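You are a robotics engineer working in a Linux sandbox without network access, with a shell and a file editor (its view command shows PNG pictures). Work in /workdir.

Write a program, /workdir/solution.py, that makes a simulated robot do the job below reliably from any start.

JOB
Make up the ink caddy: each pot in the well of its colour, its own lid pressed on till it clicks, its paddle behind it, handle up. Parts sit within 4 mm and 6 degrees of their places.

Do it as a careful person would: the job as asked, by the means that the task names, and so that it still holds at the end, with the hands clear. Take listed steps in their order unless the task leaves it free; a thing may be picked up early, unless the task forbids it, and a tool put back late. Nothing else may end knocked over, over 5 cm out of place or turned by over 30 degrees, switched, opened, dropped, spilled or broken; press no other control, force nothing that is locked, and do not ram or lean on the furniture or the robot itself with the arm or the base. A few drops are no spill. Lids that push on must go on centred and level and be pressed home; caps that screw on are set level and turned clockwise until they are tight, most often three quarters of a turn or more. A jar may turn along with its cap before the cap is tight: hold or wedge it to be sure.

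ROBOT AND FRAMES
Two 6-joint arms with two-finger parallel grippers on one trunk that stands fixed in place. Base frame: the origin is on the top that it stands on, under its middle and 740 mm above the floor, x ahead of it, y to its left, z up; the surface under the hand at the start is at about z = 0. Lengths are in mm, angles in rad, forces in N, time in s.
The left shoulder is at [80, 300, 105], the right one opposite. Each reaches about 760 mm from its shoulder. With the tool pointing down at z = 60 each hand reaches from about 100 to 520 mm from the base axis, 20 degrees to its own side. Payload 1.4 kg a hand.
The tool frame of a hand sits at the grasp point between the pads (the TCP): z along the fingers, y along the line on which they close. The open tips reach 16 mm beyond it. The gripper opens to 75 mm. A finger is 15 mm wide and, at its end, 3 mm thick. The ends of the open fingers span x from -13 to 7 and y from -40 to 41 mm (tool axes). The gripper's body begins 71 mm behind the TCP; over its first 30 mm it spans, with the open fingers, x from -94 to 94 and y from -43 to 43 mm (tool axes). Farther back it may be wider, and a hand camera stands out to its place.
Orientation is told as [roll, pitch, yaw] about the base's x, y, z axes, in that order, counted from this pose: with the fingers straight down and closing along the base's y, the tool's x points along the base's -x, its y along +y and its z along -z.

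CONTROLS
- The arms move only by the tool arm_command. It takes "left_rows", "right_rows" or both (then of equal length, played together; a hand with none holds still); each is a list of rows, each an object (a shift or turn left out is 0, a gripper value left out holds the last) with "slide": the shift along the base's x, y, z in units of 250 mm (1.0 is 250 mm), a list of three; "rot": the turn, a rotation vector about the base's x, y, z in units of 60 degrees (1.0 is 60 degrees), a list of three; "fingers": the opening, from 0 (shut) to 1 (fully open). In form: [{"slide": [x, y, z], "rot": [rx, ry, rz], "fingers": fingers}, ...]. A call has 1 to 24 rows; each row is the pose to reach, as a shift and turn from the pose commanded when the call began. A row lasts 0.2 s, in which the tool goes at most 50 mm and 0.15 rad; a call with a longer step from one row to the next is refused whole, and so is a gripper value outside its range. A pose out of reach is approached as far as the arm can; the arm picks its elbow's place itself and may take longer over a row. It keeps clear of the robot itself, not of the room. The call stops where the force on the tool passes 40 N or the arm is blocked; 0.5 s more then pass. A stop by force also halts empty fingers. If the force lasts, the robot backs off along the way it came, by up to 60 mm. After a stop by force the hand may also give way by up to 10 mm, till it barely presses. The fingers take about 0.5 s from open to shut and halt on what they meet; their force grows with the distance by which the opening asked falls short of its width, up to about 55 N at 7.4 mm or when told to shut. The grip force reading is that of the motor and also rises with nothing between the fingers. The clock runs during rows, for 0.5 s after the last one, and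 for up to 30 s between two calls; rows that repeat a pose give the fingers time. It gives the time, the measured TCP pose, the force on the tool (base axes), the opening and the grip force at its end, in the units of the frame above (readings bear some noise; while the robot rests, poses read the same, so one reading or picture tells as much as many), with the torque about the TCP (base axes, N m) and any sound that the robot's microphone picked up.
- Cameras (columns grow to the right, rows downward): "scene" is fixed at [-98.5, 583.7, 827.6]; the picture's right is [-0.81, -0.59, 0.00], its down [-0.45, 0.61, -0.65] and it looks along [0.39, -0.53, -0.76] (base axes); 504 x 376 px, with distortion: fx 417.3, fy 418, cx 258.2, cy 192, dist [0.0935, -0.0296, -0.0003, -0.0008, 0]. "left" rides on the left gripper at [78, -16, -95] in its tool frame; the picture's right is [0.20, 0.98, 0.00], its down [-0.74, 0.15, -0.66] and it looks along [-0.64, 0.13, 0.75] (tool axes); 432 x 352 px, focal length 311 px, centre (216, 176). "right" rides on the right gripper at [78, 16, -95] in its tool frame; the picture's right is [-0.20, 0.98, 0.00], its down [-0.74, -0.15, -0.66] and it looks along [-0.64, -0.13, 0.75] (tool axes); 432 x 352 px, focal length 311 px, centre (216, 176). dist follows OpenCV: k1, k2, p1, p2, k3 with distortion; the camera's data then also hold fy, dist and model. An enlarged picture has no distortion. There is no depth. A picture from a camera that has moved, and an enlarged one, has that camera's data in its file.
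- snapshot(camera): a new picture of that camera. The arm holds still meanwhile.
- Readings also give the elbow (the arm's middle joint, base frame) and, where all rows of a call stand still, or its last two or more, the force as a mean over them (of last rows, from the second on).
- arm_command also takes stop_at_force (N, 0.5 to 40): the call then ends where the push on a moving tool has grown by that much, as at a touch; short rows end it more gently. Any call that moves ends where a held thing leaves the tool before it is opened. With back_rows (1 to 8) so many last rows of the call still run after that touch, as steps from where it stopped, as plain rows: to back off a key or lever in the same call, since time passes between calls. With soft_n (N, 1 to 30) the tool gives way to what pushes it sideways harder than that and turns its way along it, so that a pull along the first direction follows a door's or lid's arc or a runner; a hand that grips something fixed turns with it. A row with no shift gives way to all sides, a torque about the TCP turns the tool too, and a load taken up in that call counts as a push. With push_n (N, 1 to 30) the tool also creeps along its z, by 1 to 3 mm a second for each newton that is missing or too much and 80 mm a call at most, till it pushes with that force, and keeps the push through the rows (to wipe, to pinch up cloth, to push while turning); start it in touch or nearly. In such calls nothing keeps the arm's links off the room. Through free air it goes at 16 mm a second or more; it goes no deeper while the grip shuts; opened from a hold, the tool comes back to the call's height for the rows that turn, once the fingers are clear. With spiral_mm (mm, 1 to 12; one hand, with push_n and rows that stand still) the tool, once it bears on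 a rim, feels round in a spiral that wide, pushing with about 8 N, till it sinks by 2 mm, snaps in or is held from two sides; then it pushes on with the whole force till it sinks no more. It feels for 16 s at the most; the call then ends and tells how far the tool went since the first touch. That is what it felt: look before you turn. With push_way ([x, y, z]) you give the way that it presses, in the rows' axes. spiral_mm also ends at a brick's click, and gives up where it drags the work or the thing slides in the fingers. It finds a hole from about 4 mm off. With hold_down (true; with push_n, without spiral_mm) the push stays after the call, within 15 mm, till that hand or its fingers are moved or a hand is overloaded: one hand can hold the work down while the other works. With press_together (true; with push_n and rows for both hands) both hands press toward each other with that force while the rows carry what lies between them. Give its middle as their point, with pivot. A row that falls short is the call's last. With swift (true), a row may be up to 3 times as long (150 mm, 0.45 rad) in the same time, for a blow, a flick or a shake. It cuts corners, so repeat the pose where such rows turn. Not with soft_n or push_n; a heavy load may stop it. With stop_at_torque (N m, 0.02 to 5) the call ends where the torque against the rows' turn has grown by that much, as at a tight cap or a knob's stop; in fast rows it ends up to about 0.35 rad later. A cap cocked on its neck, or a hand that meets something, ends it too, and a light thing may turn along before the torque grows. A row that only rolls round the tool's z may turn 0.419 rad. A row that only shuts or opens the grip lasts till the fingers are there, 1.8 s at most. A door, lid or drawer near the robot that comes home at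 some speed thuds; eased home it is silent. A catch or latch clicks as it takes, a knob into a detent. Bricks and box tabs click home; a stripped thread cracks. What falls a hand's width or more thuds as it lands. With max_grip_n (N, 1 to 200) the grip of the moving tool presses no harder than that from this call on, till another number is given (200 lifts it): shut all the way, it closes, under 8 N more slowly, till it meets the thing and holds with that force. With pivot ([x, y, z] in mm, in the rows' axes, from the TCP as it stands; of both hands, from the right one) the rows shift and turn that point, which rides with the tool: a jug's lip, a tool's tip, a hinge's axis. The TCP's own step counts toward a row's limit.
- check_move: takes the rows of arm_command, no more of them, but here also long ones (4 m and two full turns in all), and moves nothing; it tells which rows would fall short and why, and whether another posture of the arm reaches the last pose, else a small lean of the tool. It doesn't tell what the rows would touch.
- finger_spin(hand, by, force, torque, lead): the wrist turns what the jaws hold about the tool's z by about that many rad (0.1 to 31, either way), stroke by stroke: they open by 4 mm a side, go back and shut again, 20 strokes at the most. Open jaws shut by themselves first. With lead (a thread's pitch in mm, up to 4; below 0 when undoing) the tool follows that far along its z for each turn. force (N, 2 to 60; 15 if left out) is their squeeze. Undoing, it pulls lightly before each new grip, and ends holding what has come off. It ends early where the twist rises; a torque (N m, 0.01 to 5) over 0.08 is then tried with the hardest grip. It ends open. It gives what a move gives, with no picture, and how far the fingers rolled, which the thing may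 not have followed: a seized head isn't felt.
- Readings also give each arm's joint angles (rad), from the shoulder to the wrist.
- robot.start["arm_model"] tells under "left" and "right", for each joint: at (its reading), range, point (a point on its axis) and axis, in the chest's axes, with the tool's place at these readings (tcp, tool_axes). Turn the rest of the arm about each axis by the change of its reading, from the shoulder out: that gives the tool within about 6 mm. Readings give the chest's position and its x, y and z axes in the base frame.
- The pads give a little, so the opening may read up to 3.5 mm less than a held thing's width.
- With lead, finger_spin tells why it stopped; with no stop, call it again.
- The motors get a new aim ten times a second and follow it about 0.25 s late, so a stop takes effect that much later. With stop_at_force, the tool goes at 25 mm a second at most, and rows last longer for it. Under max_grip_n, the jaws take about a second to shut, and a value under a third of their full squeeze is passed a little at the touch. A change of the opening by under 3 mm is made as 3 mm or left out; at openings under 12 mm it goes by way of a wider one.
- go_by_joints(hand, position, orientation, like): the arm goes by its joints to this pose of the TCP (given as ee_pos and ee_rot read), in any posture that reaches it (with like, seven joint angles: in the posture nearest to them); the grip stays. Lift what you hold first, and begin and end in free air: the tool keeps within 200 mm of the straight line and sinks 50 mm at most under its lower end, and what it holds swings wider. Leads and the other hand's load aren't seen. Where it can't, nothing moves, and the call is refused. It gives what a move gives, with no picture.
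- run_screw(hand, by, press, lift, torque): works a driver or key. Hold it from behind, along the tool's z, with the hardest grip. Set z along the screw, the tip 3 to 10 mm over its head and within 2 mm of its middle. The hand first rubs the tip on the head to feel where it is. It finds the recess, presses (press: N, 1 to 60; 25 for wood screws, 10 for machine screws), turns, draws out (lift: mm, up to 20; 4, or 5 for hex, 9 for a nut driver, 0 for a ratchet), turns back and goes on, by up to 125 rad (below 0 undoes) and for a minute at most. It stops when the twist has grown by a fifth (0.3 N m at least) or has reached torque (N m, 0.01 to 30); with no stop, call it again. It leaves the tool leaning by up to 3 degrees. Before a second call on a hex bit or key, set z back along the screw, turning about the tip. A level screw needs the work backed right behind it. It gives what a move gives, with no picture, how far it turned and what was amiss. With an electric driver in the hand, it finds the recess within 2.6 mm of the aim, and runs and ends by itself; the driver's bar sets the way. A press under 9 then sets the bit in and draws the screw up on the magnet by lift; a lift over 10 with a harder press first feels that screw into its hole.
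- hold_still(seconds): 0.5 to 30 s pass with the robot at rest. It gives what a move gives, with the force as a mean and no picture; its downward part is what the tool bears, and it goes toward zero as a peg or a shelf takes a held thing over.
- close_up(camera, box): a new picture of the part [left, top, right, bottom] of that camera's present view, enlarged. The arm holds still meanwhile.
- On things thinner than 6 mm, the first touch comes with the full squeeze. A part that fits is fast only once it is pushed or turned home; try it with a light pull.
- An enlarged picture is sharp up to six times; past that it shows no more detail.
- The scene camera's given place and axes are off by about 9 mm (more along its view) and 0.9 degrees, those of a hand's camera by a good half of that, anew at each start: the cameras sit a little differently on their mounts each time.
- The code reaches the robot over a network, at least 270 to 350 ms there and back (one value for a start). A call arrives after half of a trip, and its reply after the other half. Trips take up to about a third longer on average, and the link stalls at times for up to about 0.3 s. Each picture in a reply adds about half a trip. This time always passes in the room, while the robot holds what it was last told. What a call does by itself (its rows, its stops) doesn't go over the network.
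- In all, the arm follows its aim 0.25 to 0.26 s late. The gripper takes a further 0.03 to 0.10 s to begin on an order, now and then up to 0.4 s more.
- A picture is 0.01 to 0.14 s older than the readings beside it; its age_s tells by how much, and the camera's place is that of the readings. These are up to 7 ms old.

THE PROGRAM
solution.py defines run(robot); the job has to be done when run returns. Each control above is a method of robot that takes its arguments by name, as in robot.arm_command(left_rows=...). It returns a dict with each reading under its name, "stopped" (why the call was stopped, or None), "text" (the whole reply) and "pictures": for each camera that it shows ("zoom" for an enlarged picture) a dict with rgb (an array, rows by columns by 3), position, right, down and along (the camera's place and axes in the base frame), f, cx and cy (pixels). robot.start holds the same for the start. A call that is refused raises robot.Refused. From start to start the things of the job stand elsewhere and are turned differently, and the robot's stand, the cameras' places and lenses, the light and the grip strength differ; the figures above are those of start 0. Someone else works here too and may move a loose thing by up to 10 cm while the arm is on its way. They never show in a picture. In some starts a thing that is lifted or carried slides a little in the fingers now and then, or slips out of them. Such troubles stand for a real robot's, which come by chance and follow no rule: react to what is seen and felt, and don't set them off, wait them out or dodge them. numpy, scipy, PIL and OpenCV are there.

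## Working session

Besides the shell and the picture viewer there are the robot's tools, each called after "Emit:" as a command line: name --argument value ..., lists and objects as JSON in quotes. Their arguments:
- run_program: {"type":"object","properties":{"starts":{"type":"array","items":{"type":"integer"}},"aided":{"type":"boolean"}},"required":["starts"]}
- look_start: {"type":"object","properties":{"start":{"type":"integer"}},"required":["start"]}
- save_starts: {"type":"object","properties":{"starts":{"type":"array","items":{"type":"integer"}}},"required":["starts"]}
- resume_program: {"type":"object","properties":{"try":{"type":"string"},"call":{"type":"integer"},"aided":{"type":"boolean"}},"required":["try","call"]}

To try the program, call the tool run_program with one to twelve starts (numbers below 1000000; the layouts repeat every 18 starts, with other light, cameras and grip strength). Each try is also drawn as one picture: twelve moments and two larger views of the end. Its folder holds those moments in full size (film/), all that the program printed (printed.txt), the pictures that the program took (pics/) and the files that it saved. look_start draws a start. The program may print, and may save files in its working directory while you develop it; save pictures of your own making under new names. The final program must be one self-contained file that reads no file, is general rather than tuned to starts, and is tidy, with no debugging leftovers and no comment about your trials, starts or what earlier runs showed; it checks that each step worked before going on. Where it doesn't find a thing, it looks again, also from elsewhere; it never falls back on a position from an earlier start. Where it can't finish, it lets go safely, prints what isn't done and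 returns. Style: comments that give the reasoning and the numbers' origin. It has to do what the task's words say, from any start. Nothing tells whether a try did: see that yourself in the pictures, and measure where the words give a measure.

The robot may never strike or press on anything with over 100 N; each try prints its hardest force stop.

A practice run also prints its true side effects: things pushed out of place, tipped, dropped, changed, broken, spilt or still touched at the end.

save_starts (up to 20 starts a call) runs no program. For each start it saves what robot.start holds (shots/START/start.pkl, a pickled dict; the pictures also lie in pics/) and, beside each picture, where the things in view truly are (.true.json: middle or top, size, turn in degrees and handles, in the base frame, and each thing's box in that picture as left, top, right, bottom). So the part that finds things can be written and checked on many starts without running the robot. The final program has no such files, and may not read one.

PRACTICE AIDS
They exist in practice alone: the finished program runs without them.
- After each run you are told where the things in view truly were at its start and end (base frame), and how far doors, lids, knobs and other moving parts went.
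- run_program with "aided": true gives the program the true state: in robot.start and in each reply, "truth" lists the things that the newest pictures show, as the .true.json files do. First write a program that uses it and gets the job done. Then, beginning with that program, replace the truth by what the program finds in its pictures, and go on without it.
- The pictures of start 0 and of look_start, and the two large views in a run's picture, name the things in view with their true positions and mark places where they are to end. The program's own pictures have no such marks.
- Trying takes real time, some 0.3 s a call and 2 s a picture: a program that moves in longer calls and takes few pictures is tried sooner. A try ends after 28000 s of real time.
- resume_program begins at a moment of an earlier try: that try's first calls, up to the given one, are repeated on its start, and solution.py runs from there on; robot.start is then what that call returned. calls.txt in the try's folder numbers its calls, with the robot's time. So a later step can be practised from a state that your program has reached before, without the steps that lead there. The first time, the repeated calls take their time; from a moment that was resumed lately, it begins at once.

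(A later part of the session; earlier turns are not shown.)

```bash
cd /workdir && cat src/d_arm.py
```

```text
# ---------------------------------------------------------------- the arms

JOINTS = [0, 1, 3, 4, 5, 6]   # the third of the seven readings belongs to no joint
# By how many rad each joint trails its command while it slides, as measured on the arm.
LAG = np.array([0.005, 0.013, 0.011, 0.006, 0.007, 0.008])
# A joint at rest sticks until its command is about twice that far off, so small steps don't take.
# Swung back by this much and brought in afresh, the tool lands within about half a millimetre.
SWING = np.array([0.012, -0.03, 0.0, 0.0, 0.022, 0.02])
# The hand's weight bends the joints unseen, by so many rad for each mm of its lever about them.
SAG = rad([0, 0.22, 0.58, 1.23, 0.34, 0]) / 200
# Slices of a finger from its tip back: tool z, least and greatest tool x, thickness, and by how
# much its inner face stands back from the pad's.
FINGER = np.array([(16, -6, 7, 3, 0), (-12, -26, 8, 7, 0.7), (-47, -55, 9, 17, 2), (-71, -94, 10, 24, 3.5)])
FULL_OPENING = 75.0


def hand_points(opening):
    """Points all over the fingers and under the gripper's body, in the tool's frame."""
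    points = [(x, y, -71) for x in (34, 54, 74, 94) for y in (-43, -21, 0, 21, 43)]
    for z in (16, 10, 3, -5, -14, -24, -35, -47, -59, -71):
        low, high, thickness = (np.interp(-z, -FINGER[:, 0], FINGER[:, k]) for k in (1, 2, 3))
        points += [(x, side * (opening / 2 + y), z) for side in (-1, 1) for y in (0, thickness)
                   for x in np.linspace(low, high, 2 + int((high - low) / 12))]
    return np.array(points)


def hand_bodies(opening):
    """Convex pieces that cover what the hand's camera sees of the hand, with 1.5 mm to spare."""
    bodies = [np.array(list(itertools.product((-94, 15), (-62, 62), (-69, -100))), float)]
    for side, slices in itertools.product((-1, 1), zip(FINGER, FINGER[1:])):
        bodies.append(np.array([(x, side * (opening / 2 + y), z + 1.5) for z, low, high, thick, inner in slices
                                for x in (low - 1.5, high + 1) for y in (inner - 0.6, thick + 1.5)]))
    return bodies


def finger_edges(opening):
    """The sharp outer edges of both pads: their ends and their slanting sides."""
    parts = []
    for side in (-1, 1):
        y, inward = side * opening / 2, (0, side, 0)
        parts += [line((7, y + 0.8 * side, 16), (7, y + 2.2 * side, 16), -UP, 3, DARKER),
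                  line((4, y, 16), (-4, y, 16), inward, 6, DARKER),
                  line((-7.1, y, 14), (-31.8, y, -20), inward, 12, DARKER)]
    return join(parts)


class Arm:
    """An arm with its camera. A posture is six joint readings.

    `pose` is where the tool truly is. Calibration finds what that takes: the `offsets` of the
    readings and the `stance` of the whole arm, and with them `mount`, the camera's pose on the
    tool. `aim` is the posture last asked for, `command` the pose that the robot is believed to
    hold as its command, and `way` the sense in which each joint last moved.
    """

    def __init__(self, robot, side):
        self.robot, self.side, self.load, self.clicked = robot, side, None, False
        model, chest = robot.start["arm_model"][side], np.array(robot.start["chest position"])
        self.rest, self.limits, self.pivots, self.axes = (
            np.array(model[key], float)[JOINTS] for key in ("at", "range", "point", "axis"))
        self.pivots += chest
        self.axes /= norm(self.axes, axis=1, keepdims=True)
        self.rest_pose = from_axes(model["tcp"] + chest, model["tool_axes"])
        self.foot, self.outward = self.pivots[0] * (1, 1, 0), np.sign(self.pivots[0, 1])
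        self.offsets, self.way, self.opening = np.zeros(6), np.zeros(6), FULL_OPENING
        self.posture, self.stance = self.rest, np.eye(4)
        self.read(robot.start)
        self.aim, self.command = self.posture, self.forward(self.posture)
        picture = robot.start["pictures"][side]
        self.mount = inv(self.command) @ from_axes(
            picture["position"], [picture[axis] for axis in ("right", "down", "along")])

    def chain(self, angles):
        """The tool's pose at these joint angles, and how it moves with each joint."""
        turn, shift, pivots, axes = np.eye(3), np.zeros(3), [], []
        for pivot, axis, angle in zip(self.pivots, self.axes, angles - self.rest):
            pivots.append(turn @ pivot + shift)
            axes.append(turn @ axis)
            turn = turn @ cv2.Rodrigues(axis * angle)[0]
            shift = pivots[-1] - turn @ pivot
        pose = frame(shift)
        pose[:3, :3] = turn
        pose = pose @ self.rest_pose
        return pose, np.vstack([np.cross(axes, pose[:3, 3] - pivots).T, np.transpose(axes)])

    def forward(self, angles):
        return self.chain(angles)[0]

    def sag(self, angles):
        """What the joints give under the hand, whose weight sits 100 mm behind the TCP."""
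        pose, slope = self.chain(angles)
        return -SAG * (slope[2] + np.cross(slope[3:].T, -100 * pose[:3, 2])[:, 2])

    def true_pose(self, posture):
        angles = posture + self.offsets
        return self.stance @ self.forward(angles + self.sag(angles))

    def inverse(self, pose, angles):
        """The joint angles for a pose by Newton's method from a guess; None if there are none."""
        for _ in range(25):
            now, slope = self.chain(angles)
            miss = np.r_[pose[:3, 3] - now[:3, 3], cv2.Rodrigues(pose[:3, :3] @ now[:3, :3].T)[0][:, 0]]
            if norm(miss[:3]) < 0.01 and norm(miss[3:]) < 1e-4:
                return angles
            step = np.linalg.lstsq(slope, miss, rcond=None)[0]
            angles = np.clip(angles + step / max(1, np.abs(step).max() / 0.5), *self.limits.T)
        return None

    def solve(self, pose, near=None, spare=0.04):
        """The posture that truly gives a pose, with `spare` rad left to each joint, or None."""
        if near is None:
            near = self.rest - bearing(pose[:3, 3] - self.base) * np.array([1, 0, 0, 0, 0, 0])
        angles = self.inverse(inv(self.stance) @ pose, near + self.offsets)
        if angles is None:
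            return None
        posture = angles - self.sag(angles) - self.offsets
        # Under 0.6 rad the elbow is nearly straight, and the arm is hard to steer.
        room = min(np.min(posture - self.limits[:, 0]), np.min(self.limits[:, 1] - posture),
                   posture[2] - 0.6)
        # The robot keeps the wrist 110 mm from the arm's own foot, and a low camera up to 90 mm.
        camera, wrist = apply(self.forward(posture), [(78, 0, -95), (0, 0, -100)]) - self.foot
        gap = min(norm(wrist[:2]) - 110, norm(camera[:2]) - np.interp(camera[2], (125, 215), (90, 0)))
        room = min(room, gap / 300)
        return posture if room >= spare else None

    def leaning(self, pose):
        """The pose with the tool leaning by as much more as it takes to reach it, or None."""
        for more in rad(np.arange(0, 1 if self.load else 31, 5)):
            if self.solve(pose @ frame(turn=(0, -more, 0))) is not None:
                return pose @ frame(turn=(0, -more, 0))
        return None

    def behind(self, pose):
        """A pose within reach from which the camera, which looks ahead, sees what is under this one."""
        for back, up in ((45, 0), (45, 30), (25, 0)):
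            backed = shifted(pose, up * UP - back * level(yaw_of(pose)))
            if self.solve(backed) is not None:
                return backed
        return pose

    def heading_to(self, place):
        return bearing(place - self.base)

    @property
    def base(self):
        return apply(self.stance, self.foot)

    @property
    def aimed_pose(self):
        return self.true_pose(self.aim)

    def read(self, reply):
        """Takes a reply's readings. The tool's pose is told more finely than the joints."""
        turn = Rotation.from_euler("xyz", reply[f"{self.side}_ee_rot"]).as_rotvec()
        pose = frame(reply[f"{self.side}_ee_pos"], turn) @ frame(turn=(0, np.pi, 0))
        angles = np.array(reply[f"{self.side}_joint angles"])[JOINTS]
        finer = self.inverse(pose, angles)
        self.posture = angles if finer is None else finer
        self.pose = self.true_pose(self.posture)
        self.width = reply[f"{self.side}_gripper_width"]

    def send(self, commands, **options):
        """Plays commanded poses, a row each, and gives the last reply."""
        for first in range(0, len(commands), 24):
            part = commands[first:first + 24]
            rows = [{"slide": ((pose[:3, 3] - self.command[:3, 3]) / 250).tolist(),
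                     "rot": (turn_of(pose @ inv(self.command)) / rad(60)).tolist(),
                     "fingers": self.opening / FULL_OPENING} for pose in part]
            reply = self.robot.arm_command(**{f"{self.side}_rows": rows}, **options)
            self.read(reply)
            self.command = part[-1]
            self.clicked |= any(word in str(reply.get("heard")) for word in ("snap", "click"))
            if reply["stopped"]:
                # The robot has chosen its own command, near to where the tool is.
                self.way = np.zeros(6)
                self.resync()
                break
        if self.load and self.width < self.load.width - 7:
            thing, self.load = self.load, None
            thing.put(upright((*thing.pose[:2, 3], thing.floor), yaw_of(thing.pose)))
            raise Trouble(f"the {thing} has slipped out of the {self.side} hand")
        return reply

    def resync(self):
        self.aim, self.command = self.posture, self.forward(self.posture + LAG * self.way)

    def play(self, postures, **options):
        """Goes through postures, commanding each joint ahead by what it will trail."""
        commands = [self.command]
        for posture in postures:
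            self.way = np.where(np.abs(posture - self.aim) > 5e-4, np.sign(posture - self.aim), self.way)
            self.aim = posture
            ahead = np.clip(posture + LAG * self.way, *(self.limits + (0.005, -0.005)).T)
            # A row may be 50 mm and 0.15 rad long.
            commands += between(commands[-1], self.forward(ahead), 44)
        return self.send(commands[1:], **options)

    def postures(self, poses, spare=0.0):
        """The postures along a way of poses, or None if one is out of reach."""
        chain = [self.aim]
        for pose in poses:
            chain.append(self.solve(pose, chain[-1], spare))
            if chain[-1] is None:
                return None
        return chain[1:]

    def glide(self, corners, step, **options):
        """Goes straight from pose to pose by `step` mm a row."""
        legs = zip([self.aimed_pose] + corners, corners)
        postures = self.postures([pose for leg in legs for pose in between(*leg, step) + [leg[1]]], -0.1)
        if postures is None:
            raise Trouble(f"the {self.side} arm can't reach {corners[-1][:3, 3].round()}")
        return self.play(postures, **options)

    def move(self, corners, step=22.0, allowed=7.0):
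        """Glides through free air, and makes up for it if the tool ends well off its goal."""
        for allowed in (allowed, allowed, 2 * allowed):
            if self.glide(corners, step)["stopped"]:
                break
            if norm(self.pose[:3, 3] - corners[-1][:3, 3]) < allowed:
                return
            self.resync()
            corners = corners[-1:]
        raise Trouble(f"the {self.side} hand was held up on its way to {corners[-1][:3, 3].round()}")

    def settle(self, goal, point, tolerance):
        """Brings a point (tool frame) to its place at the goal pose, from 12 mm above.

        The joints then stand as they do in a steady descent, which can follow without a jerk.
        """
        posture, above = self.solve(goal, self.aim, -0.1), self.solve(shifted(goal, 12 * UP), self.aim, -0.1)
        if posture is None or above is None:
            raise Trouble(f"the {self.side} arm can't reach {goal[:3, 3].round()}")
        swing = np.where(SWING, SWING, above - posture)
        for _ in range(5):
            self.play([posture + share * swing for share in (1, 1, 0.75, 0.5, 0.3, 0.15, 0, 0)])
            miss = apply(self.pose, point) - apply(goal, point)
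            # A large miss is an error of the believed command; half of a small one is chance.
            trust = 1.0 if norm(miss) > 2.5 else 0.5
            self.command = self.forward(posture + LAG * self.way + trust * (self.posture - posture))
            if norm(miss * (1, 1, 0.3)) < tolerance:
                break

    def grip(self, opening):
        self.opening = opening
        return self.send([self.command] * 3)

    def picture(self, points=None):
        """A new picture; with points, enlarged round them up to three times."""
        if points is None:
            return self.robot.snapshot(camera=self.side)["pictures"][self.side]
        whole = View(self.robot.start["pictures"][self.side], self.pose @ self.mount)
        size, pixels = np.array(whole.open.shape[::-1]), whole.pixels(points)
        half = size / 2 * np.clip((np.ptp(pixels, axis=0) / size).max(), 1 / 3, 1)
        middle = np.clip((pixels.min(0) + pixels.max(0)) / 2, half, size - half)
        box = np.r_[middle - half, middle + half].round().astype(int).tolist()
        return self.robot.close_up(camera=self.side, box=box)["pictures"]["zoom"]

    def view(self, picture, pose=None):
        """The picture as a view from the tool's pose, without the pixels of the hand itself."""
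        pose = self.pose if pose is None else pose
        return View(picture, pose @ self.mount).screened(
            [apply(pose, body) for body in hand_bodies(self.width)])

    def find_fingers(self, pictures):
        """Corrects the camera's place on the tool by where its pictures show the open pads."""
        views, edges = [View(picture, self.mount) for picture in pictures], finger_edges(self.width)
        fits = [Fit(views, lambda eye: edges, frame(guess), [8, 8, 8] + [0.005] * 3)
                for guess in itertools.product((-7, 0, 7), repeat=3)]
        best = max(fits, key=lambda fit: fit.count)
        if best.share < 0.6:
            raise Trouble(f"the {self.side} camera doesn't show its fingers clearly")
        self.mount = shifted(self.mount, -best.pose[:3, 3])

    def calibrate(self, sightings, caddy, mount):
        """Finds the errors of the arm and of the given mount that let all sightings agree.

        A sighting is a posture, the caddy's pose as the camera saw it, and that pose's doubt.
        Gives the caddy's pose and each sighting's miss, in standard deviations.
        """
        def adopt(x):
            # The first joint's offset can't be told from the caddy's place, so it stays 0. The
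            # shoulder and the elbow always read about 0.4 degrees high.
            self.offsets = np.r_[0, x[:2] - 0.007, x[2:5]]
            self.mount, self.stance = frame(turn=x[5:8]) @ mount, frame(x[8] * UP)
            self.pose = self.true_pose(self.posture)
            return upright((*(caddy[:2, 3] + x[9:11]), 0), yaw_of(caddy) + x[11])

        def misses(x):
            back = inv(adopt(x))
            gaps = [back @ self.true_pose(posture) @ self.mount @ seen for posture, seen, _ in sightings]
            return np.array([white @ np.r_[gap[:3, 3], turn_of(gap)]
                             for gap, white in zip(gaps, whiteners)])

        # The play of the joints leaves about 0.7 mm and 0.2 degrees unexplained.
        noise = np.diag(np.square([0.7] * 3 + [0.0035] * 3))
        whiteners = [inv(np.linalg.cholesky(doubt + noise)) for _, _, doubt in sightings]
        spread = np.array([0.005] * 2 + [0.05] * 3 + [0.01] * 3 + [2, 100, 100, 1])
        found = least_squares(lambda x: np.r_[misses(x).ravel(), x / spread], np.zeros(12),
                              x_scale=spread, loss="soft_l1", f_scale=2).x
        rest = np.sqrt(np.mean(misses(found) ** 2, axis=1))
        return adopt(found), rest
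```

```bash
cd /workdir && cat src/e_cell.py
```

```text
# ---------------------------------------------------------------- seeing and getting about

BOARD = 9.0      # the height of the boards on which the parts lie
POCKET = 28.0    # how deep a paddle stands in its holder on the board
CARRY = 80.0     # loads travel this high, over the pots on the board (61) and in the caddy (67)
CLEAR = 14.0     # the room kept on the way; the tool strays by about 6 mm
# How far a thing may seem to be from level and from its height, after calibration.
LEVEL, HEIGHT = 0.007, 1.5
ASKEW = (20, 20, 12, 0.06, 0.06, 0.1)   # how far the caddy may seem off in all six ways before it
# An arm covers its half of the table with looks at these distances and bearings from its foot,
# those straight ahead first. They lie so close because the fingers hide much of each picture.
SWEEP = sorted([(away, turn) for away, step in ((130, 30), (200, 25), (280, 20), (360, 10))
                for turn in range(-100, 61, 5) if turn % step == 0], key=lambda look: abs(look[1]))


class Cell:
    """Both arms and what is known about the things on the table."""

    def __init__(self, robot):
        self.left, self.right = self.arms = Arm(robot, "left"), Arm(robot, "right")
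        self.caddy = Caddy(None)
        self.pots, self.lids, self.paddles = ([kind(colour) for colour in COLOURS]
                                              for kind in (Pot, Lid, Paddle))
        self.parts = self.pots + self.lids + self.paddles

    def known(self, *besides):
        return [thing for thing in [self.caddy] + self.parts
                if thing.local is not None and thing not in besides]

    def fit(self, thing, view, guess, spread, reach=4.0, enlarged=()):
        """A fit of the thing to what the other parts leave in sight of it."""
        def away(pose, height):
            return norm(apply(pose, height / 2 * UP) - view.eye)

        screens = [apply(other.pose, body) for other in self.known(thing, self.caddy)
                   if thing is self.caddy or other.carrier in self.arms
                   or away(other.pose, other.height) < away(guess, thing.height)
                   for body in other.bodies(1.5)]
        view = view.screened(screens)
        fit = Fit([view] + [part.screened(screens) for part in enlarged], thing.edges, guess, spread, reach)
        yaw = yaw_of(fit.pose) if thing is self.caddy else bearing(view.eye - fit.pose[:3, 3])
        fit.resemblance = view.resemblance(thing, fit.pose[None, :3, 3], np.array([yaw]))[0]
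        fit.good = (fit.count >= 60 and fit.share > 0.6 if thing is self.caddy
                    else fit.count >= 20 and fit.share > 0.55 and fit.resemblance > 0.25)
        return fit

    def fit_standing(self, thing, view, guess, floor=None, enlarged=()):
        """A fit of a thing that stands upright on a floor, which is the board or the table if not given."""
        if floor is None:
            # Its size in the picture tells its height to about 2 mm.
            guess = self.fit(thing, view, guess, (15, 15, 8, LEVEL, LEVEL, 1e-4)).pose
            floor = BOARD * (guess[2, 3] > 3)
        lean = 0.04 if isinstance(thing, Paddle) else LEVEL   # a paddle stands loosely
        spread = (10, 10, HEIGHT, lean, lean, 0.05 if thing.turns else 1e-4)
        fit = self.fit(thing, view, upright((*guess[:2, 3], floor), yaw_of(guess)), spread, 4, enlarged)
        fit.floor = floor
        return fit

    def row_yaw(self):
        """The paddles stand edge to edge in a row, which tells their turn better than they do."""
        feet = np.array([paddle.pose[:2, 3] for paddle in self.paddles
                         if paddle.local is not None and not paddle.carrier])
        if len(feet) < 3:
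            return None
        return wrap(bearing(np.linalg.svd(feet - feet.mean(0))[2][0]) - np.pi / 2, np.pi)

    def search_caddy(self, view):
        """The caddy's best fit anywhere in a view, or None.

        Its edges tell its whole pose, so this works before calibration too, when the table may
        seem 20 mm too high or too low.
        """
        fits = []
        for guess in (guess for z in (0.0, -20.0, 20.0) for guess in view.candidates(self.caddy, z)):
            for reach in (12, 7, 4):
                fit = self.fit(self.caddy, view, guess, ASKEW, reach)
                guess = fit.pose
            if fit.good:
                fits.append(fit)
                if fit.share > 0.8:
                    break
        return max(fits, key=lambda fit: fit.count, default=None)

    def search(self, thing, view):
        """The best fit of a part that stands on a board or on the table anywhere in a view, or None."""
        others, fits = self.known(thing), []
        free = view.screened([apply(other.pose, body) for other in others if isinstance(other, Pot)
                              for body in other.bodies(1.5)])
        for guess in free.candidates(thing, BOARD):
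            if isinstance(thing, Paddle):
                fit = self.fit_standing(thing, view, upright(guess[:3, 3], self.row_yaw() or 0.0), BOARD)
            else:
                fit = self.fit_standing(thing, view, guess)
            middle = apply(fit.pose, [thing.height / 2 * UP])
            if (fit.good and fit.visible > 0.65 and fit.share * fit.resemblance > thing.proof
                    and all(other.distance(middle)[0] > thing.width / 4 for other in others)):
                fits.append(fit)
        return max(fits, key=lambda fit: fit.count, default=None)

    def locate_caddy(self, view, enlarged=()):
        """Brings the caddy's pose up to date, if the view shows it where it was or elsewhere."""
        fit = self.fit_standing(self.caddy, view, self.caddy.pose, 0.0, enlarged)
        if not fit.good:
            fit = self.search_caddy(view)
            fit = fit and self.fit_standing(self.caddy, view, fit.pose, 0.0, enlarged)
        if fit and fit.good:
            self.caddy.put(fit.pose)
        return fit and fit.good

    def locate(self, thing, view):
        """Brings a part's pose up to date, if the view shows it where it was or elsewhere."""
        if thing.local is not None:
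            loose = not thing.carrier and not isinstance(thing, Paddle)
            fit = self.fit_standing(thing, view, thing.pose, None if loose else thing.floor)
            if fit.good:
                thing.put(fit.pose, thing.carrier)
                thing.floor = fit.floor
                return True
        sunk, thing.sunk = thing.sunk, POCKET + 3 if isinstance(thing, Paddle) else -1.0
        fit = self.search(thing, view)
        if fit:
            thing.put(fit.pose)
            thing.floor = fit.floor
        else:
            thing.sunk = sunk
        return bool(fit)

    def refresh(self, view, *besides):
        """Follows up the loose things that should be in full view, as they may have been moved."""
        for thing in self.known(self.caddy, *besides):
            corners = view.pixels(apply(thing.pose, np.vstack(thing.bodies())))
            if not thing.carrier and view.sample(view.open, corners[None]).mean() > 0.8:
                self.locate(thing, view)

    def hunt(self, things, first):
        """Looks for parts, round their last places and then everywhere; gives those not found."""
        def visits():
            for shift in ((0, 0), (-70, 0), (0, 80), (0, -80), (70, 0)):
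                for thing in self.known():
                    if thing in things:
                        spot = thing.pose[:2, 3] + shift
                        yield min(self.arms, key=lambda arm: norm(spot - arm.base[:2]) - 200 * (arm is first)), spot
            for arm, (away, turn) in itertools.product((first, self.other(first)), SWEEP):
                yield arm, (arm.base + away * level(rad(turn) * arm.outward))[:2]

        for view in self.views(visits()):
            if any(thing.carrier for thing in things):
                self.locate_caddy(view)
            self.refresh(view, *things)
            things = [thing for thing in things if not self.locate(thing, view)]
            if not things:
                break
        return things

    def room(self, poses, points, *besides):
        """For each tool pose, how far points that ride on the tool stay from the things."""
        cloud = np.vstack([apply(pose, points) for pose in poses])
        gaps = [thing.distance(cloud) for thing in self.known(*besides)]
        return np.min(gaps + [np.full(len(cloud), 99.0)], axis=0).reshape(len(poses), -1).min(1)

    def way(self, arm, goal):
        """The corners of the shortest way to a pose that is in reach and clear of all things, or None."""
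        points = np.vstack([hand_points(opening) for opening in (arm.width, max(arm.width, arm.opening))])
        if arm.load:
            points = np.vstack([points] + [apply(arm.load.local, body) for body in arm.load.bodies(0, 5)])
        ends = start, goal = arm.aimed_pose, goal
        top, at_ends, best = max(start[2, 3], goal[2, 3]), self.room(ends, points, arm.load), (-np.inf, None)
        routes = [[]] if abs(start[2, 3] - goal[2, 3]) < 45 else []
        for rise, pull in sorted(itertools.product((0, 12, 25, 45, 70), (0, 40, 80)), key=sum):
            first, last = (shifted(end, (top + rise - end[2, 3]) * UP - pull * level(yaw_of(end))) for end in ends)
            # A straight way may pass too near to the arm's own foot.
            middle = partway(first, last, 0.5)
            bulge = 180 - norm((middle[:3, 3] - arm.base)[:2])
            routes += [[first, last], [first, shifted(middle, bulge * level(arm.heading_to(middle[:3, 3]))), last]][:1 + (bulge > 0)]
        for route in routes:
            corners = [start] + [arm.leaning(corner) for corner in route] + [goal]
            if any(corner is None for corner in corners):
                continue
            poses = [pose for leg in zip(corners, corners[1:]) for pose in between(*leg, 10)]
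            # Right over a thing that is taken or put down there is less room than on the way.
            wanted = [min([CLEAR] + [gap - 1 + 0.3 * norm(pose[:2, 3] - end[:2, 3])
                                     for gap, end in zip(at_ends, ends)]) for pose in poses]
            spare = (self.room(poses, points, arm.load) - wanted).min()
            if spare > best[0] and arm.postures(poses[::2]) is not None:
                best = spare, corners
                if spare >= -2:
                    break
        if best[0] < -6:
            return None
        return [corner for last, corner in zip(best[1], best[1][1:]) if len(between(last, corner, 3)) > 1] or [goal]

    def travel(self, arm, goal):
        way = self.way(arm, goal)
        if not way:
            raise Trouble(f"the {arm.side} hand has no clear way to {goal[:3, 3].round()}")
        arm.move(way)

    def other(self, arm):
        return self.right if arm is self.left else self.left

    def park(self, arm):
        place = np.array([210, 380 * arm.outward, 150])
        if norm(arm.pose[:3, 3] - place) > 30:
            self.travel(arm, tool_pose(place, arm.heading_to(place), rad(10)))

    def overlook(self, arm, spot):
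        """A pose on high that has a spot of the table where the fingers leave the picture free.

        A spot near the arm's foot can only be seen from the side.
        """
        spot = np.array([*spot, 150.0])
        lean = tilt_of(arm.pose @ frame(turn=(0, np.pi, 0))) if arm.load else rad(5)
        for back, turn in ((70, 0), (45, 0), (110, 0), (70, 60), (70, 85), (150, 0)):
            heading = arm.heading_to(spot) + rad(turn) * arm.outward
            pose = arm.leaning(tool_pose(spot - back * level(heading), heading, lean))
            if pose is not None:
                return pose
        return None

    def views(self, visits):
        """A view for each of these visits, an arm and a spot, that can be made."""
        for arm, spot in visits:
            self.park(self.other(arm))
            arm.opening = arm.opening if arm.load else FULL_OPENING
            pose = self.overlook(arm, spot)
            way = pose is not None and self.way(arm, pose)
            if way:
                arm.move(way)
                yield arm.view(arm.picture())

    def find_caddy(self, arm):
        spots = ((330, 90), (330, 0), (330, 180), (330, -90), (250, 50), (400, 50), (250, -80), (250, 150))
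        for view in self.views((arm, (x, y * arm.outward)) for x, y in spots):
            fit = self.search_caddy(view)
            if fit:
                return self.caddy.put(upright(fit.pose[:3, 3] * (1, 1, 0), yaw_of(fit.pose)))
        raise Trouble(f"the {arm.side} camera doesn't find the caddy")

    def calibrate(self, arm):
        """Learns an arm's errors from views of the caddy in which all joints stand differently."""
        for _ in range(3):
            self.find_caddy(arm)
            middle, shots, sightings = self.caddy.pose[:3, 3], [], []
            # From the caddy's middle: back, to the arm's side, up; the turn off the arm's line; lean.
            for back, aside, up, turn, lean in ((60, 80, 150, 0, 5), (40, 50, 140, 40, 5), (80, 0, 115, 40, 25),
                                                (20, 40, 110, 0, 0), (20, -20, 110, 0, 20),
                                                (30, 30, 115, -35, 10), (90, 0, 115, 15, 0)):
                place = middle + (-back, aside * arm.outward, up)
                pose = arm.leaning(tool_pose(place, arm.heading_to(place) + arm.outward * rad(turn), rad(lean)))
                if pose is not None:
                    self.travel(arm, pose)
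                    shots.append((arm.posture, arm.picture()))
            arm.find_fingers([picture for _, picture in shots[::2]])
            mount = arm.mount
            for posture, picture in shots:
                view = arm.view(picture, arm.true_pose(posture))
                fit = self.fit(self.caddy, view, self.caddy.pose, ASKEW, 7)
                fit = fit if fit.share > 0.8 else self.search_caddy(view)
                if fit:
                    sightings.append((posture, inv(view.camera) @ fit.pose, fit.doubt))
                    pose, misses = arm.calibrate(sightings, fit.pose, mount)
                    self.caddy.put(pose)
            # The sightings don't agree if the caddy has been moved meanwhile.
            if len(sightings) >= 5 and misses.max() < 2.5:
                return misses
        raise Trouble(f"the {arm.side} arm's views of the caddy don't agree")

    def survey(self):
        """Calibrates the arms and finds the parts."""
        for arm in self.arms:
            arm.move([arm.leaning(shifted(arm.pose, 30 * UP))])   # over the tops of the paddles
        self.calibrate(self.left)
        self.hunt(self.pots, self.left)
        seen = self.caddy.pose
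        self.calibrate(self.right)
        # Each arm's readings are shifted by up to 15 mm; the caddy ties the right ones to the left.
        gap = seen @ inv(self.caddy.pose)
        if norm(seen[:3, 3] - self.caddy.pose[:3, 3]) < 45 and abs(yaw_of(gap)) < rad(3):
            self.right.stance, self.right.pose = gap @ self.right.stance, gap @ self.right.pose
            self.caddy.put(seen)
        self.hunt(self.paddles + self.lids, self.right)
        yaw = self.row_yaw()
        for paddle in self.known(self.caddy, *self.pots, *self.lids):
            paddle.put(upright(paddle.pose[:3, 3], yaw or 0.0))
```

```bash
cd /workdir && cat src/f_job.py
```

```text
# ---------------------------------------------------------------- the job

GAP = 10.0    # a load is lined up this far over the mouth that it is to enter
LEANS = rad([10, 14, 18, 22, 26, 30, 5, 0])   # leaning gives reach; past this the gripper's body gets too low


class Berth:
    """A place for a thing, on a carrier or on the table, that takes in `depth` mm of it."""

    def __init__(self, carrier, place, depth, yaw=np.pi / 2):
        self.carrier, self.local, self.depth = carrier, upright(place, yaw), depth

    @property
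    def pose(self):
        return self.carrier.pose @ self.local if self.carrier else self.local

    def take(self, thing):
        thing.put(upright(self.pose[:3, 3], yaw_of(self.pose)), self.carrier)
        thing.floor = self.local[2, 3] + (self.carrier.floor if self.carrier else 0)
        thing.sunk = self.depth if self.depth and not isinstance(thing, Lid) else -1.0


def grip_on(thing, lean):
    """The tool's pose in the frame of the thing that it takes.

    The pads' lowest corner stands 5 mm short of the thing's axis, so that they bear on a line.
    """
    pose = tool_pose((0, 0, 0), 0.0, lean)
    return shifted(pose, (-5, 0, thing.tips) - apply(pose, (7, 0, 16)))


class Job(Cell):
    def __init__(self, robot):
        super().__init__(robot)
        self.clicked, self.origin = set(), None   # the lids that have clicked; where the load came from

    def berth(self, thing):
        caddy = self.caddy
        x = caddy.station(thing.colour)
        if isinstance(thing, Pot):
            return Berth(caddy, (x, caddy.WELL_Y, caddy.DECK - caddy.WELL), caddy.WELL)
        if isinstance(thing, Lid):
            return Berth(self.pots[self.lids.index(thing)], (0, 0, 41), 11.0)
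        return Berth(caddy, (x, caddy.SLOT_Y, caddy.RAIL - caddy.SLOT), caddy.SLOT)

    def heading(self, arm, thing, pose, grip):
        """The heading from which the hand best reaches a thing at a pose and over it, or None."""
        place, line = pose[:3, 3], arm.heading_to(pose[:3, 3])
        points, options = hand_points(thing.width + 16), []
        for turn in [wrap(yaw_of(pose) - line, np.pi)] if thing.turns else rad(np.arange(-70, 71, 10)):
            way = [upright((*place[:2], z), line + turn) @ grip for z in np.linspace(place[2], CARRY, 5)]
            if all(arm.solve(tool) is not None for tool in way[::4]):
                own = [part for part in self.known(self.caddy) if norm(part.pose[:2, 3] - place[:2]) < 10]
                room = self.room(way, points, self.caddy, thing, *own).min()
                options += [(min(room, 12) - 2 * abs(turn), line + turn)] * int(room > 1)
        return max(options)[1] if options else None

    def lean_for(self, arm, thing, *poses):
        """The least lean with which an arm can hold a thing at all these poses, or None."""
        for lean in LEANS:
            if all(self.heading(arm, thing, pose, grip_on(thing, lean)) is not None for pose in poses):
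                return lean
        return None

    def relays(self, thing):
        """Places at which one arm can leave a thing for the other."""
        if isinstance(thing, Paddle):
            return [self.berth(paddle) for paddle in self.paddles if all(
                norm(other.pose[:3, 3] - self.berth(paddle).pose[:3, 3]) > 20 for other in self.known(self.caddy))]
        spots = [np.array([x, y, 0.0]) for x in (190, 170, 150) for y in (0, -50, 50)]
        return [Berth(None, spot, 0.0) for spot in spots
                if self.room([frame(spot)], [10 * UP], thing)[0] > 70]

    def route(self, thing, berth):
        """The arm that takes the thing next, its lean, and where it puts the thing."""
        arms = sorted(self.arms, key=lambda arm: norm(berth.pose[:3, 3] - arm.base))
        for arm in arms:
            lean = self.lean_for(arm, thing, thing.pose, berth.pose)
            if lean is not None:
                return arm, lean, berth
        options = []
        for relay in self.relays(thing):
            leans = (self.lean_for(arms[1], thing, thing.pose, relay.pose),
                     self.lean_for(arms[0], thing, relay.pose, berth.pose))
            if None not in leans:
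                options.append((max(leans), arms[1], leans[0], relay))
        if not options:
            raise Trouble(f"the arms can't take the {thing} to its place")
        return min(options, key=lambda option: option[0])[1:]

    def pick(self, arm, thing, lean):
        self.park(self.other(arm))
        grip, arm.opening = grip_on(thing, lean), thing.width + 20

        def tool(lift=0.0):
            # A paddle leans in its holder, so its handle counts, not its foot.
            x, y, _ = apply(thing.pose, (thing.tips + 10) * UP)
            return upright((x, y, thing.pose[2, 3] + lift), heading) @ grip

        def stays():
            planned, view = tool(), arm.view(arm.picture())
            if thing.carrier:
                self.locate_caddy(view)
            self.refresh(view, thing)
            if not self.locate(thing, view):
                raise Trouble(f"the {thing} isn't where it was")
            return norm(tool()[:3, 3] - planned[:3, 3]) < 12

        clear = thing.height - thing.tips + 10
        for _ in range(3):
            heading = self.heading(arm, thing, thing.pose, grip)
            if heading is None:
                raise Trouble(f"the {arm.side} hand can't get at the {thing}")
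            self.travel(arm, arm.behind(tool(CARRY - thing.floor)))
            if stays():
                arm.move([tool(max(clear, CARRY - thing.floor)), tool(clear)], 14)
                if stays():
                    break
        else:
            raise Trouble(f"the {thing} doesn't stay in place")
        if norm(arm.pose[:2, 3] - tool()[:2, 3]) > 2:
            arm.settle(tool(clear), (0, 0, 0), 1.5)
        arm.move([tool()], 8, 2.5)
        arm.grip(0.0)
        # The pads give, so the opening reads up to 3.5 mm less than the thing's width.
        if not -5 < arm.width - thing.width < 3:
            arm.grip(thing.width + 20)
            arm.move([tool(clear)], 8)
            raise Trouble(f"the {arm.side} hand has missed the {thing}")
        self.origin = Berth(None, thing.pose[:3, 3], max(0, thing.sunk), yaw_of(thing.pose))
        arm.load, thing.carrier, thing.local, thing.sunk = thing, arm, inv(grip), -1.0
        arm.resync()
        start = arm.aimed_pose
        arm.move([shifted(start, (self.origin.depth + 6) * UP)], 6)
        arm.move([shifted(start, (CARRY - thing.floor) * UP)], 12)

    def sight_load(self, arm, view, enlarged):
        """Measures how the thing sits in the hand. The pads fix its side and roll, little else."""
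        thing, fits = arm.load, []
        pivot = frame((thing.tips + 8) * UP)
        for drop, pitch in itertools.product((0, -4, 5, 12), (0, 0.08, -0.08)):
            guess = shifted(thing.pose @ pivot @ frame(turn=(0, pitch, 0)) @ inv(pivot), -drop * UP)
            fits.append(self.fit(thing, view, guess, (5, 0.7, 5, 0.012, 0.1, 0.005), 3, enlarged))
            if fits[-1].share > (0.95 if enlarged else 0.75):
                break
        best = max(fits, key=lambda fit: fit.count)
        if best.share < 0.55 or best.count < 20:
            raise Trouble(f"the {thing} isn't seen in the {arm.side} hand")
        thing.put(best.pose, arm)
        return best

    def sight(self, arm, berth):
        """Measures the load and its berth in the same picture; tells whether the berth is seen."""
        thing, view, enlarged = arm.load, arm.view(arm.picture()), []
        if isinstance(thing, Paddle):
            # Only its width tells how far off the blade is, and that takes an enlarged picture.
            enlarged = [arm.view(arm.picture(apply(thing.pose, [-12 * UP, 50 * UP])))]
        self.sight_load(arm, view, enlarged)
        if berth.carrier and not self.locate_caddy(view, enlarged):
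            return False
        if isinstance(berth.carrier, Pot):
            # The lid hides most of its pot, which has less than a millimetre of play in the well.
            pot = berth.carrier
            fit = self.fit(pot, view, self.berth(pot).pose, (0.8, 0.8, 0.2, 0.003, 0.003, 1e-4), 2)
            pot.put(fit.pose if fit.share > 0.6 else self.berth(pot).pose, self.caddy)
        return True

    def place(self, arm, berth):
        thing = arm.load

        def tool(lift, nudge=0.0):
            place = berth.pose[:3, 3] + lift * UP + nudge * level(heading)
            return upright(place, heading) @ inv(thing.local)

        def carried():
            return tool(CARRY - berth.pose[2, 3])

        hover, seen = berth.depth + GAP, False
        # A picture tells least about the way along the line of sight, so further goes shift that way.
        for nudge in (0, 0, 1.5, -1.5, 3, -3):
            heading = self.heading(arm, thing, berth.pose, inv(thing.local))
            if heading is None:
                raise Trouble(f"the {arm.side} hand can't reach the place for the {thing}")
            planned = berth.pose[:3, 3]
            self.travel(arm, arm.behind(carried()))
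            if not self.sight(arm, berth):
                self.find_caddy(arm)
            if norm(berth.pose[:3, 3] - planned) > 12:
                continue
            if thing.turns:
                heading += wrap(yaw_of(berth.pose) - heading, np.pi)
            arm.move([carried(), tool(hover + 12)], 12)
            for _ in range(4):
                arm.settle(tool(hover, nudge), thing.local[:3, 3], 0.6)
                seen = self.sight(arm, berth)
                miss = norm((arm.pose - tool(hover, nudge))[:2] @ thing.local[:, 3])
                if not seen or miss > 12 or miss < 0.8 and tilt_of(thing.pose) < rad(1.5):
                    break
            if seen and miss < 1.5 and self.insert(arm, berth):
                return self.release(arm, berth)
            arm.move([shifted(arm.aimed_pose, (CARRY - apply(arm.aimed_pose, thing.local[:3, 3])[2]) * UP)], 8)
        raise Trouble(f"the {thing} doesn't go into its place")

    def insert(self, arm, berth):
        """Lowers the lined-up load straight into its berth; tells whether it has gone home.

        The arm is soft, about 0.55 N for each mm that it is held up, and that sets the force.
        """
        thing, start, height = arm.load, arm.aimed_pose, (arm.load.pose - berth.pose)[2, 3]
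        arm.clicked = False

        def lower(depth, step):
            arm.glide([shifted(start, -(height + depth) * UP)], step)
            return (thing.pose - berth.pose)[2, 3]

        if berth.depth and lower(16 - berth.depth, 3) > berth.depth - 6 and not arm.clicked:
            print(f"the {thing} has met the rim of its place")
            return False
        if not isinstance(berth.carrier, Pot):
            return lower(3, 3) < 3
        # A lid clicks at about 12 N; 41 mm give about twice that.
        for depth in range(9, 42, 4):
            if not arm.clicked:
                lower(depth, 1.5)
        if arm.clicked:
            self.clicked.add(thing)
        return arm.clicked

    def release(self, arm, berth):
        thing, held, arm.load = arm.load, arm.pose, None
        berth.take(thing)
        arm.play([arm.posture] * 2)   # so that the hand doesn't drop as it opens
        arm.grip(thing.width + 10)
        arm.move([shifted(held, (thing.height - thing.tips + 12) * UP)], 8)

    def let_go(self):
        """Puts a load back where it was taken; failing that, it is set down where the hand is."""
        for arm in self.arms:
            try:
                if arm.load:
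                    self.place(arm, self.origin)
            except Trouble as trouble:
                print(trouble)
            if arm.load:
                arm.glide([shifted(arm.aimed_pose, -arm.load.pose[2, 3] * UP)], 3, stop_at_force=8)
                self.release(arm, Berth(None, arm.load.pose[:3, 3], 0.0))

    def is_home(self, thing):
        berth, middle = self.berth(thing), thing.height / 2 * UP
        return (thing.carrier is berth.carrier and (thing in self.clicked or not isinstance(thing, Lid))
                and norm(apply(thing.pose, middle) - apply(berth.pose, middle)) < 4)

    def bring(self, thing, arm):
        """Takes a part to its place. After each go, good or bad, a look tells where it is."""
        for _ in range(6):
            if thing.local is None or self.is_home(thing):
                return
            try:
                arm, lean, stop = self.route(thing, self.berth(thing))
                self.pick(arm, thing, lean)
                self.place(arm, stop)
            except Trouble as trouble:
                print(trouble)
                self.let_go()
            if self.hunt([thing], arm):
                thing.carrier = thing.local = None

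    def work(self):
        """Pots, then lids, then paddles, as on the leaflet.

        The farthest places come first: their parts may need a halt on the way, in a free slot.
        """
        for things, arm in ((self.pots, self.left), (self.lids, self.right), (self.paddles, self.right)):
            for thing in sorted(things, key=lambda thing: -norm(
                    self.berth(self.pots[things.index(thing)]).pose[:3, 3] - arm.base)):
                if things is not self.lids or self.is_home(self.berth(thing).carrier):
                    self.bring(thing, arm)
```

```bash
cd /workdir && cat dev_log.py dev6.py summ.py; cat t19.py t20.py off.py; ls runs | tail -8
```

```text
import pickle,time,os,traceback,sys
OUT=open('log.txt','w',buffering=1)
def print(*a): OUT.write(' '.join(map(str,a))+'\n')
from PIL import Image
np.set_printoptions(suppress=True,precision=1,linewidth=200)
class Spy:
    def __init__(s,robot): s.r=robot;s.start=robot.start;s.Refused=robot.Refused;s.n=0;s.keys=None;s.loud=False
    def __getattr__(s,name):
        def call(**k):
            r=getattr(s.r,name)(**k);s.n+=1;s.last=r
            if name=='arm_command':
                s.keys=s.keys or set(r)
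                extra={x:r[x] for x in r if x not in s.keys and 'allow a turn' not in x and 'mean force' not in x}
                side='left' if 'left_rows' in k else 'right'
                if r['stopped'] or extra: print(f'  #{s.n} stopped',r['stopped'],extra)
                if s.loud: print(f'  #{s.n}',side,'pos',np.array(r[side+'_ee_pos']),'F',np.array(r[side+'_wrist_force']),'w',r[side+'_gripper_width'],r[side+'_gripper_force'])
                odd=[l for l in r['text'].split('\n') if not l.startswith(('left_','right_','t:','chest')) and 'allow a turn' not in l]
                if odd and s.odd!=odd: print(f'  #{s.n} text',odd)
                s.odd=odd
            return r
        return call
    odd=None
SPY=[None];SHOTS=[];FITS=[]
def pose_txt(P): return f"{P[:3,3]} tilt {np.degrees(turn_of(inv(upright(0,yaw_of(P)))@P))[:2]} yaw {np.degrees(yaw_of(P)):.1f}"
def spy_on(cls,name,after):
    old=getattr(cls,name)
    def new(self,*a,**k):
        out=old(self,*a,**k);after(self,out,*a);return out
    setattr(cls,name,new)
def _fit(self,fit,thing,view,*a):
    self.lastfit=fit
    if not SHOTS or SHOTS[-1][0] is not view.rgb: flush();SHOTS.append([view.rgb,view,{},SPY[0].n])
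    old=SHOTS[-1][2].get(str(thing))
    if fit.good or not old or not old[0].good: SHOTS[-1][2][str(thing)]=(fit,thing.edges(apply(inv(fit.pose),view.eye))[0])
def flush():
    while SHOTS:
        rgb,view,fits,n=SHOTS.pop();im=cv2.resize((255*rgb**.8*(.7+.3*view.open[...,None])).astype('uint8'),None,fx=2,fy=2,interpolation=cv2.INTER_CUBIC)
        for name,(fit,pts) in fits.items():
            for u in view.pixels(apply(fit.pose,pts))*2: cv2.circle(im,tuple(np.clip(u,-9,9999).astype(int)),1,(0,255,0) if fit.good else (255,0,255),-1)
        cv2.putText(im,str(n),(5,22),0,.8,(255,255,0),2);os.makedirs('ov',exist_ok=True);Image.fromarray(im).save(f'ov/{n:03d}.jpg',quality=85)
def ftxt(f): return f"[{f.count} {f.share:.2f} r{f.resemblance:.2f} v{f.visible:.2f}]"
spy_on(Cell,'fit',_fit)
spy_on(Cell,'calibrate',lambda s,m,a:print('calib',a.side,m,np.degrees(a.offsets),a.mount[:3,3],'z',a.stance[2,3].round(1),pose_txt(s.caddy.pose),'#',SPY[0].n))
spy_on(Cell,'hunt',lambda s,left,things,a:print('hunt #',SPY[0].n,'missing',[str(t) for t in left],[f'{t} {t.pose[:3,3]} {t.floor:.0f}' for t in things if t.local is not None]))
spy_on(Job,'route',lambda s,o,t,b:print(f'== {t} #{SPY[0].n}',o[0].side,round(np.degrees(o[1])),'direct' if o[2] is b else 'RELAY',o[2].pose[:3,3]))
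def _load(s,o,a,v,e):
    SHOTS[-1][2][str(a.load)]=(o,a.load.edges(apply(inv(o.pose),v.eye))[0]);o.good=True
    print(f'  load #{SPY[0].n}',ftxt(o),'in hand',a.load.local[:3,3],pose_txt(a.load.pose))
spy_on(Job,'sight_load',_load)
spy_on(Cell,'locate_caddy',lambda s,o,v,*e:print(f'  caddy',o,ftxt(s.lastfit),pose_txt(s.caddy.pose)))
spy_on(Job,'sight',lambda s,o,a,b:print(f'  miss',(a.load.pose-b.pose)[:3,3],ftxt(s.lastfit) if isinstance(b.carrier,Pot) else ''))
spy_on(Job,'insert',lambda s,o,a,b:print(f'  insert #{SPY[0].n}',o,(a.load.pose-b.pose)[:3,3],'aim',(a.aimed_pose-a.pose)[:3,3],'F',np.array(SPY[0].last[a.side+'_wrist_force'])))
spy_on(Cell,'locate',lambda s,o,t,v:(t.carrier or not o) and t.local is not None and print(f'  locate #{SPY[0].n}',t,o,ftxt(s.lastfit),(t.pose-s.berth(t).pose)[:3,3] if t.carrier else ''))
spy_on(Arm,'grip',lambda s,o,w:print(f'  grip #{SPY[0].n}',w,'->',s.width,o[s.side+'_gripper_force'],'at',s.pose[:3,3]))
spy_on(Arm,'settle',lambda s,o,g,p,t:print(f'  settle #{SPY[0].n}',apply(s.pose,p)-apply(g,p)))
def save(job,name):
    robots=[a.robot for a in job.arms]
    for a in job.arms: a.robot=None
    job.robot=None;job.lastfit=None
    pickle.dump(state(job),open(name,'wb'))
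    for a,r in zip(job.arms,robots): a.robot=r
    job.robot=robots[0]
def state(job):
    th=[job.caddy]+job.parts;ref=lambda x:None if x is None else ('a',job.arms.index(x)) if x in job.arms else ('t',th.index(x))
    return dict(n=SPY[0].n,things=[{**t.__dict__,'carrier':ref(t.carrier)} for t in th],arms=[{**a.__dict__,'load':ref(a.load)} for a in job.arms])
def restore(robot,name):
    S=pickle.load(open(name,'rb'));now=robot.start;robot.start=pickle.load(open(os.path.dirname(name)+'/start.pkl','rb'));job=Job(robot);robot.n=S['n']
    th=[job.caddy]+job.parts;ref=lambda x:x and (job.arms if x[0]=='a' else th)[x[1]]
    for t,d in zip(th,S['things']): t.__dict__.update(d);t.carrier=ref(d['carrier'])
    for a,d in zip(job.arms,S['arms']): a.__dict__.update(d);a.load=ref(d['load']);a.robot=robot
    return job
def begin(robot,resume=None):
    SPY[0]=robot=Spy(robot)
    JOB[0]=job=restore(robot,resume) if resume else Job(robot)
    pickle.dump(robot.start,open('start.pkl','wb'))
    return job
def mark(job): save(job,f'at{SPY[0].n}.pkl')
JOB=[None]
def _pic(arm,pic,*a):
    os.makedirs('views',exist_ok=True)
    S=state(JOB[0]);S['arms']=[{**d,'robot':None} for d in S['arms']]
    pickle.dump(dict(S,pic=pic,side=arm.side,truth=SPY[0].last.get('truth')),open(f'views/{SPY[0].n:03d}.pkl','wb'))
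spy_on(Arm,'picture',_pic)
def run(robot):
    job=begin(robot)
    try:
        job.survey();job.work()
        print('UNDONE',[str(t) for t in job.parts if not job.is_home(t)],SPY[0].n)
        for arm in job.arms: job.park(arm)
    except Exception: traceback.print_exc(file=OUT)
    flush()
import sys,re,glob
for run in sys.argv[1:]:
  for d in sorted(glob.glob('runs/'+run)):
    L=open(d+'/log.txt').read().split('\n');print('##',d[5:]);seg=[]
    for l in L:
        if l.startswith('=='): seg.append([l])
        elif seg: seg[-1].append(l)
    last=None
    for s in seg:
        h=s[0].split();ins=[re.sub(r'\s+',' ',l.split('aim')[0][10:]) for l in s if l.startswith('  insert')]
        odd=[re.sub(r'the |\[.*?\]','',l)[:60] for l in s[1:] if l and not l.startswith((' ','hunt'))]+[l[:90] for l in s if 'stopped' in l and "'snap'" not in l or l.startswith('hunt') and 'missing []' not in l]
        line=f"{h[1]} {h[2]} {h[3]} {h[4][0]}{h[5]}{'*' if h[6]=='RELAY' else ''} s{sum(l.startswith('  miss') for l in s)} {' '.join(ins)} {'; '.join(dict.fromkeys(odd))}"
        key=re.sub(r'#\d+','',line)
        if key!=last: print(line[:230])
        last=key
from data import *
import re
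def sights(run):
    L=open(f'runs/{run}/log.txt').read().split('\n');k=0
    for i,l in enumerate(L):
        if l.startswith('=='): cur=l.split()
        if l.startswith('  load') and L[i+1].startswith('  caddy'): yield cur,int(l.split()[1][1:]),L[i+1].split()[1]
def views_at(run,cur,n):
    if cur[2]=='paddle':
        job,arm,z=load(run,n);v=arm.view(pickle.load(open(f'runs/{run}/views/{n-1:03d}.pkl','rb'))['pic']);return job,arm,v,[z]
    job,arm,v=load(run,n);return job,arm,v,[]
if __name__=='__main__':
  for run in sys.argv[1:]:
    seen=set()
    for cur,n,ok in sights(run):
        if ok=='True' or (cur[3]) in seen: continue
        seen.add(cur[3]);job,arm,v,z=views_at(run,cur,n);f=job.fit_standing(job.caddy,v,job.caddy.pose,0.,z);print(cur[1:6],n,ftxt(f),(f.pose-job.caddy.pose)[:3,3],np.sqrt(np.diag(f.doubt))[:3])
        if cur[2]=='paddle' and run.endswith('t3'): os.chdir('/tmp/off');flush();os.chdir('/workdir')
from t19 import *
def draw(view,thing,pose,scale=1.25):
    im=cv2.resize((255*view.rgb**.8*(.7+.3*view.open[...,None])).astype('uint8'),None,fx=scale,fy=scale,interpolation=cv2.INTER_CUBIC)
    for u in view.pixels(apply(pose,thing.edges(apply(inv(pose),view.eye))[0]))*scale: cv2.circle(im,tuple(np.clip(u,-9,9999).astype(int)),1,(0,255,0),-1)
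    return im
if __name__=='__main__':
  cols=[]
  for run,n in (('026_start3',641),('026_start3',845),('026_start13',2035)):
    job,arm,v,z=views_at(run,[0,0,'paddle'],n);f=job.fit_standing(job.caddy,v,job.caddy.pose,0.,z)
    cols.append(np.vstack([draw(x,job.caddy,f.pose) for x in (v,z[0])]))
  Image.fromarray(np.hstack(cols)).save('pics/m.png')
"""offline: load a saved view with the job state"""
import os,sys
os.makedirs('/tmp/off',exist_ok=True);HERE=os.getcwd();os.chdir('/tmp/off')
exec(open('/workdir/core.py').read()+open('/workdir/dev_log.py').read());os.chdir(HERE)
import builtins;print=builtins.print
class R:
    Refused=Exception
def load(run,n):
    r=R();r.start=None;SPY[0]=s=Spy(r);s.start=None
    S=pickle.load(open(f'/workdir/runs/{run}/views/{n:03d}.pkl','rb'))
    s.start=pickle.load(open(f'/workdir/runs/{run}/start.pkl','rb'));job=Job(s);s.n=n
    th=[job.caddy]+job.parts;ref=lambda x:x and (job.arms if x[0]=='a' else th)[x[1]]
    for t,d in zip(th,S['things']): t.__dict__.update(d);t.carrier=ref(d['carrier'])
    for a,d in zip(job.arms,S['arms']): a.__dict__.update(d);a.load=ref(d['load']);a.robot=s
    arm=getattr(job,S['side']);JOB[0]=job
    return job,arm,arm.view(S['pic'])
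024_start3
024_start5
024_start7
024_start8
025_start13
025_start3
026_start13
026_start3
```

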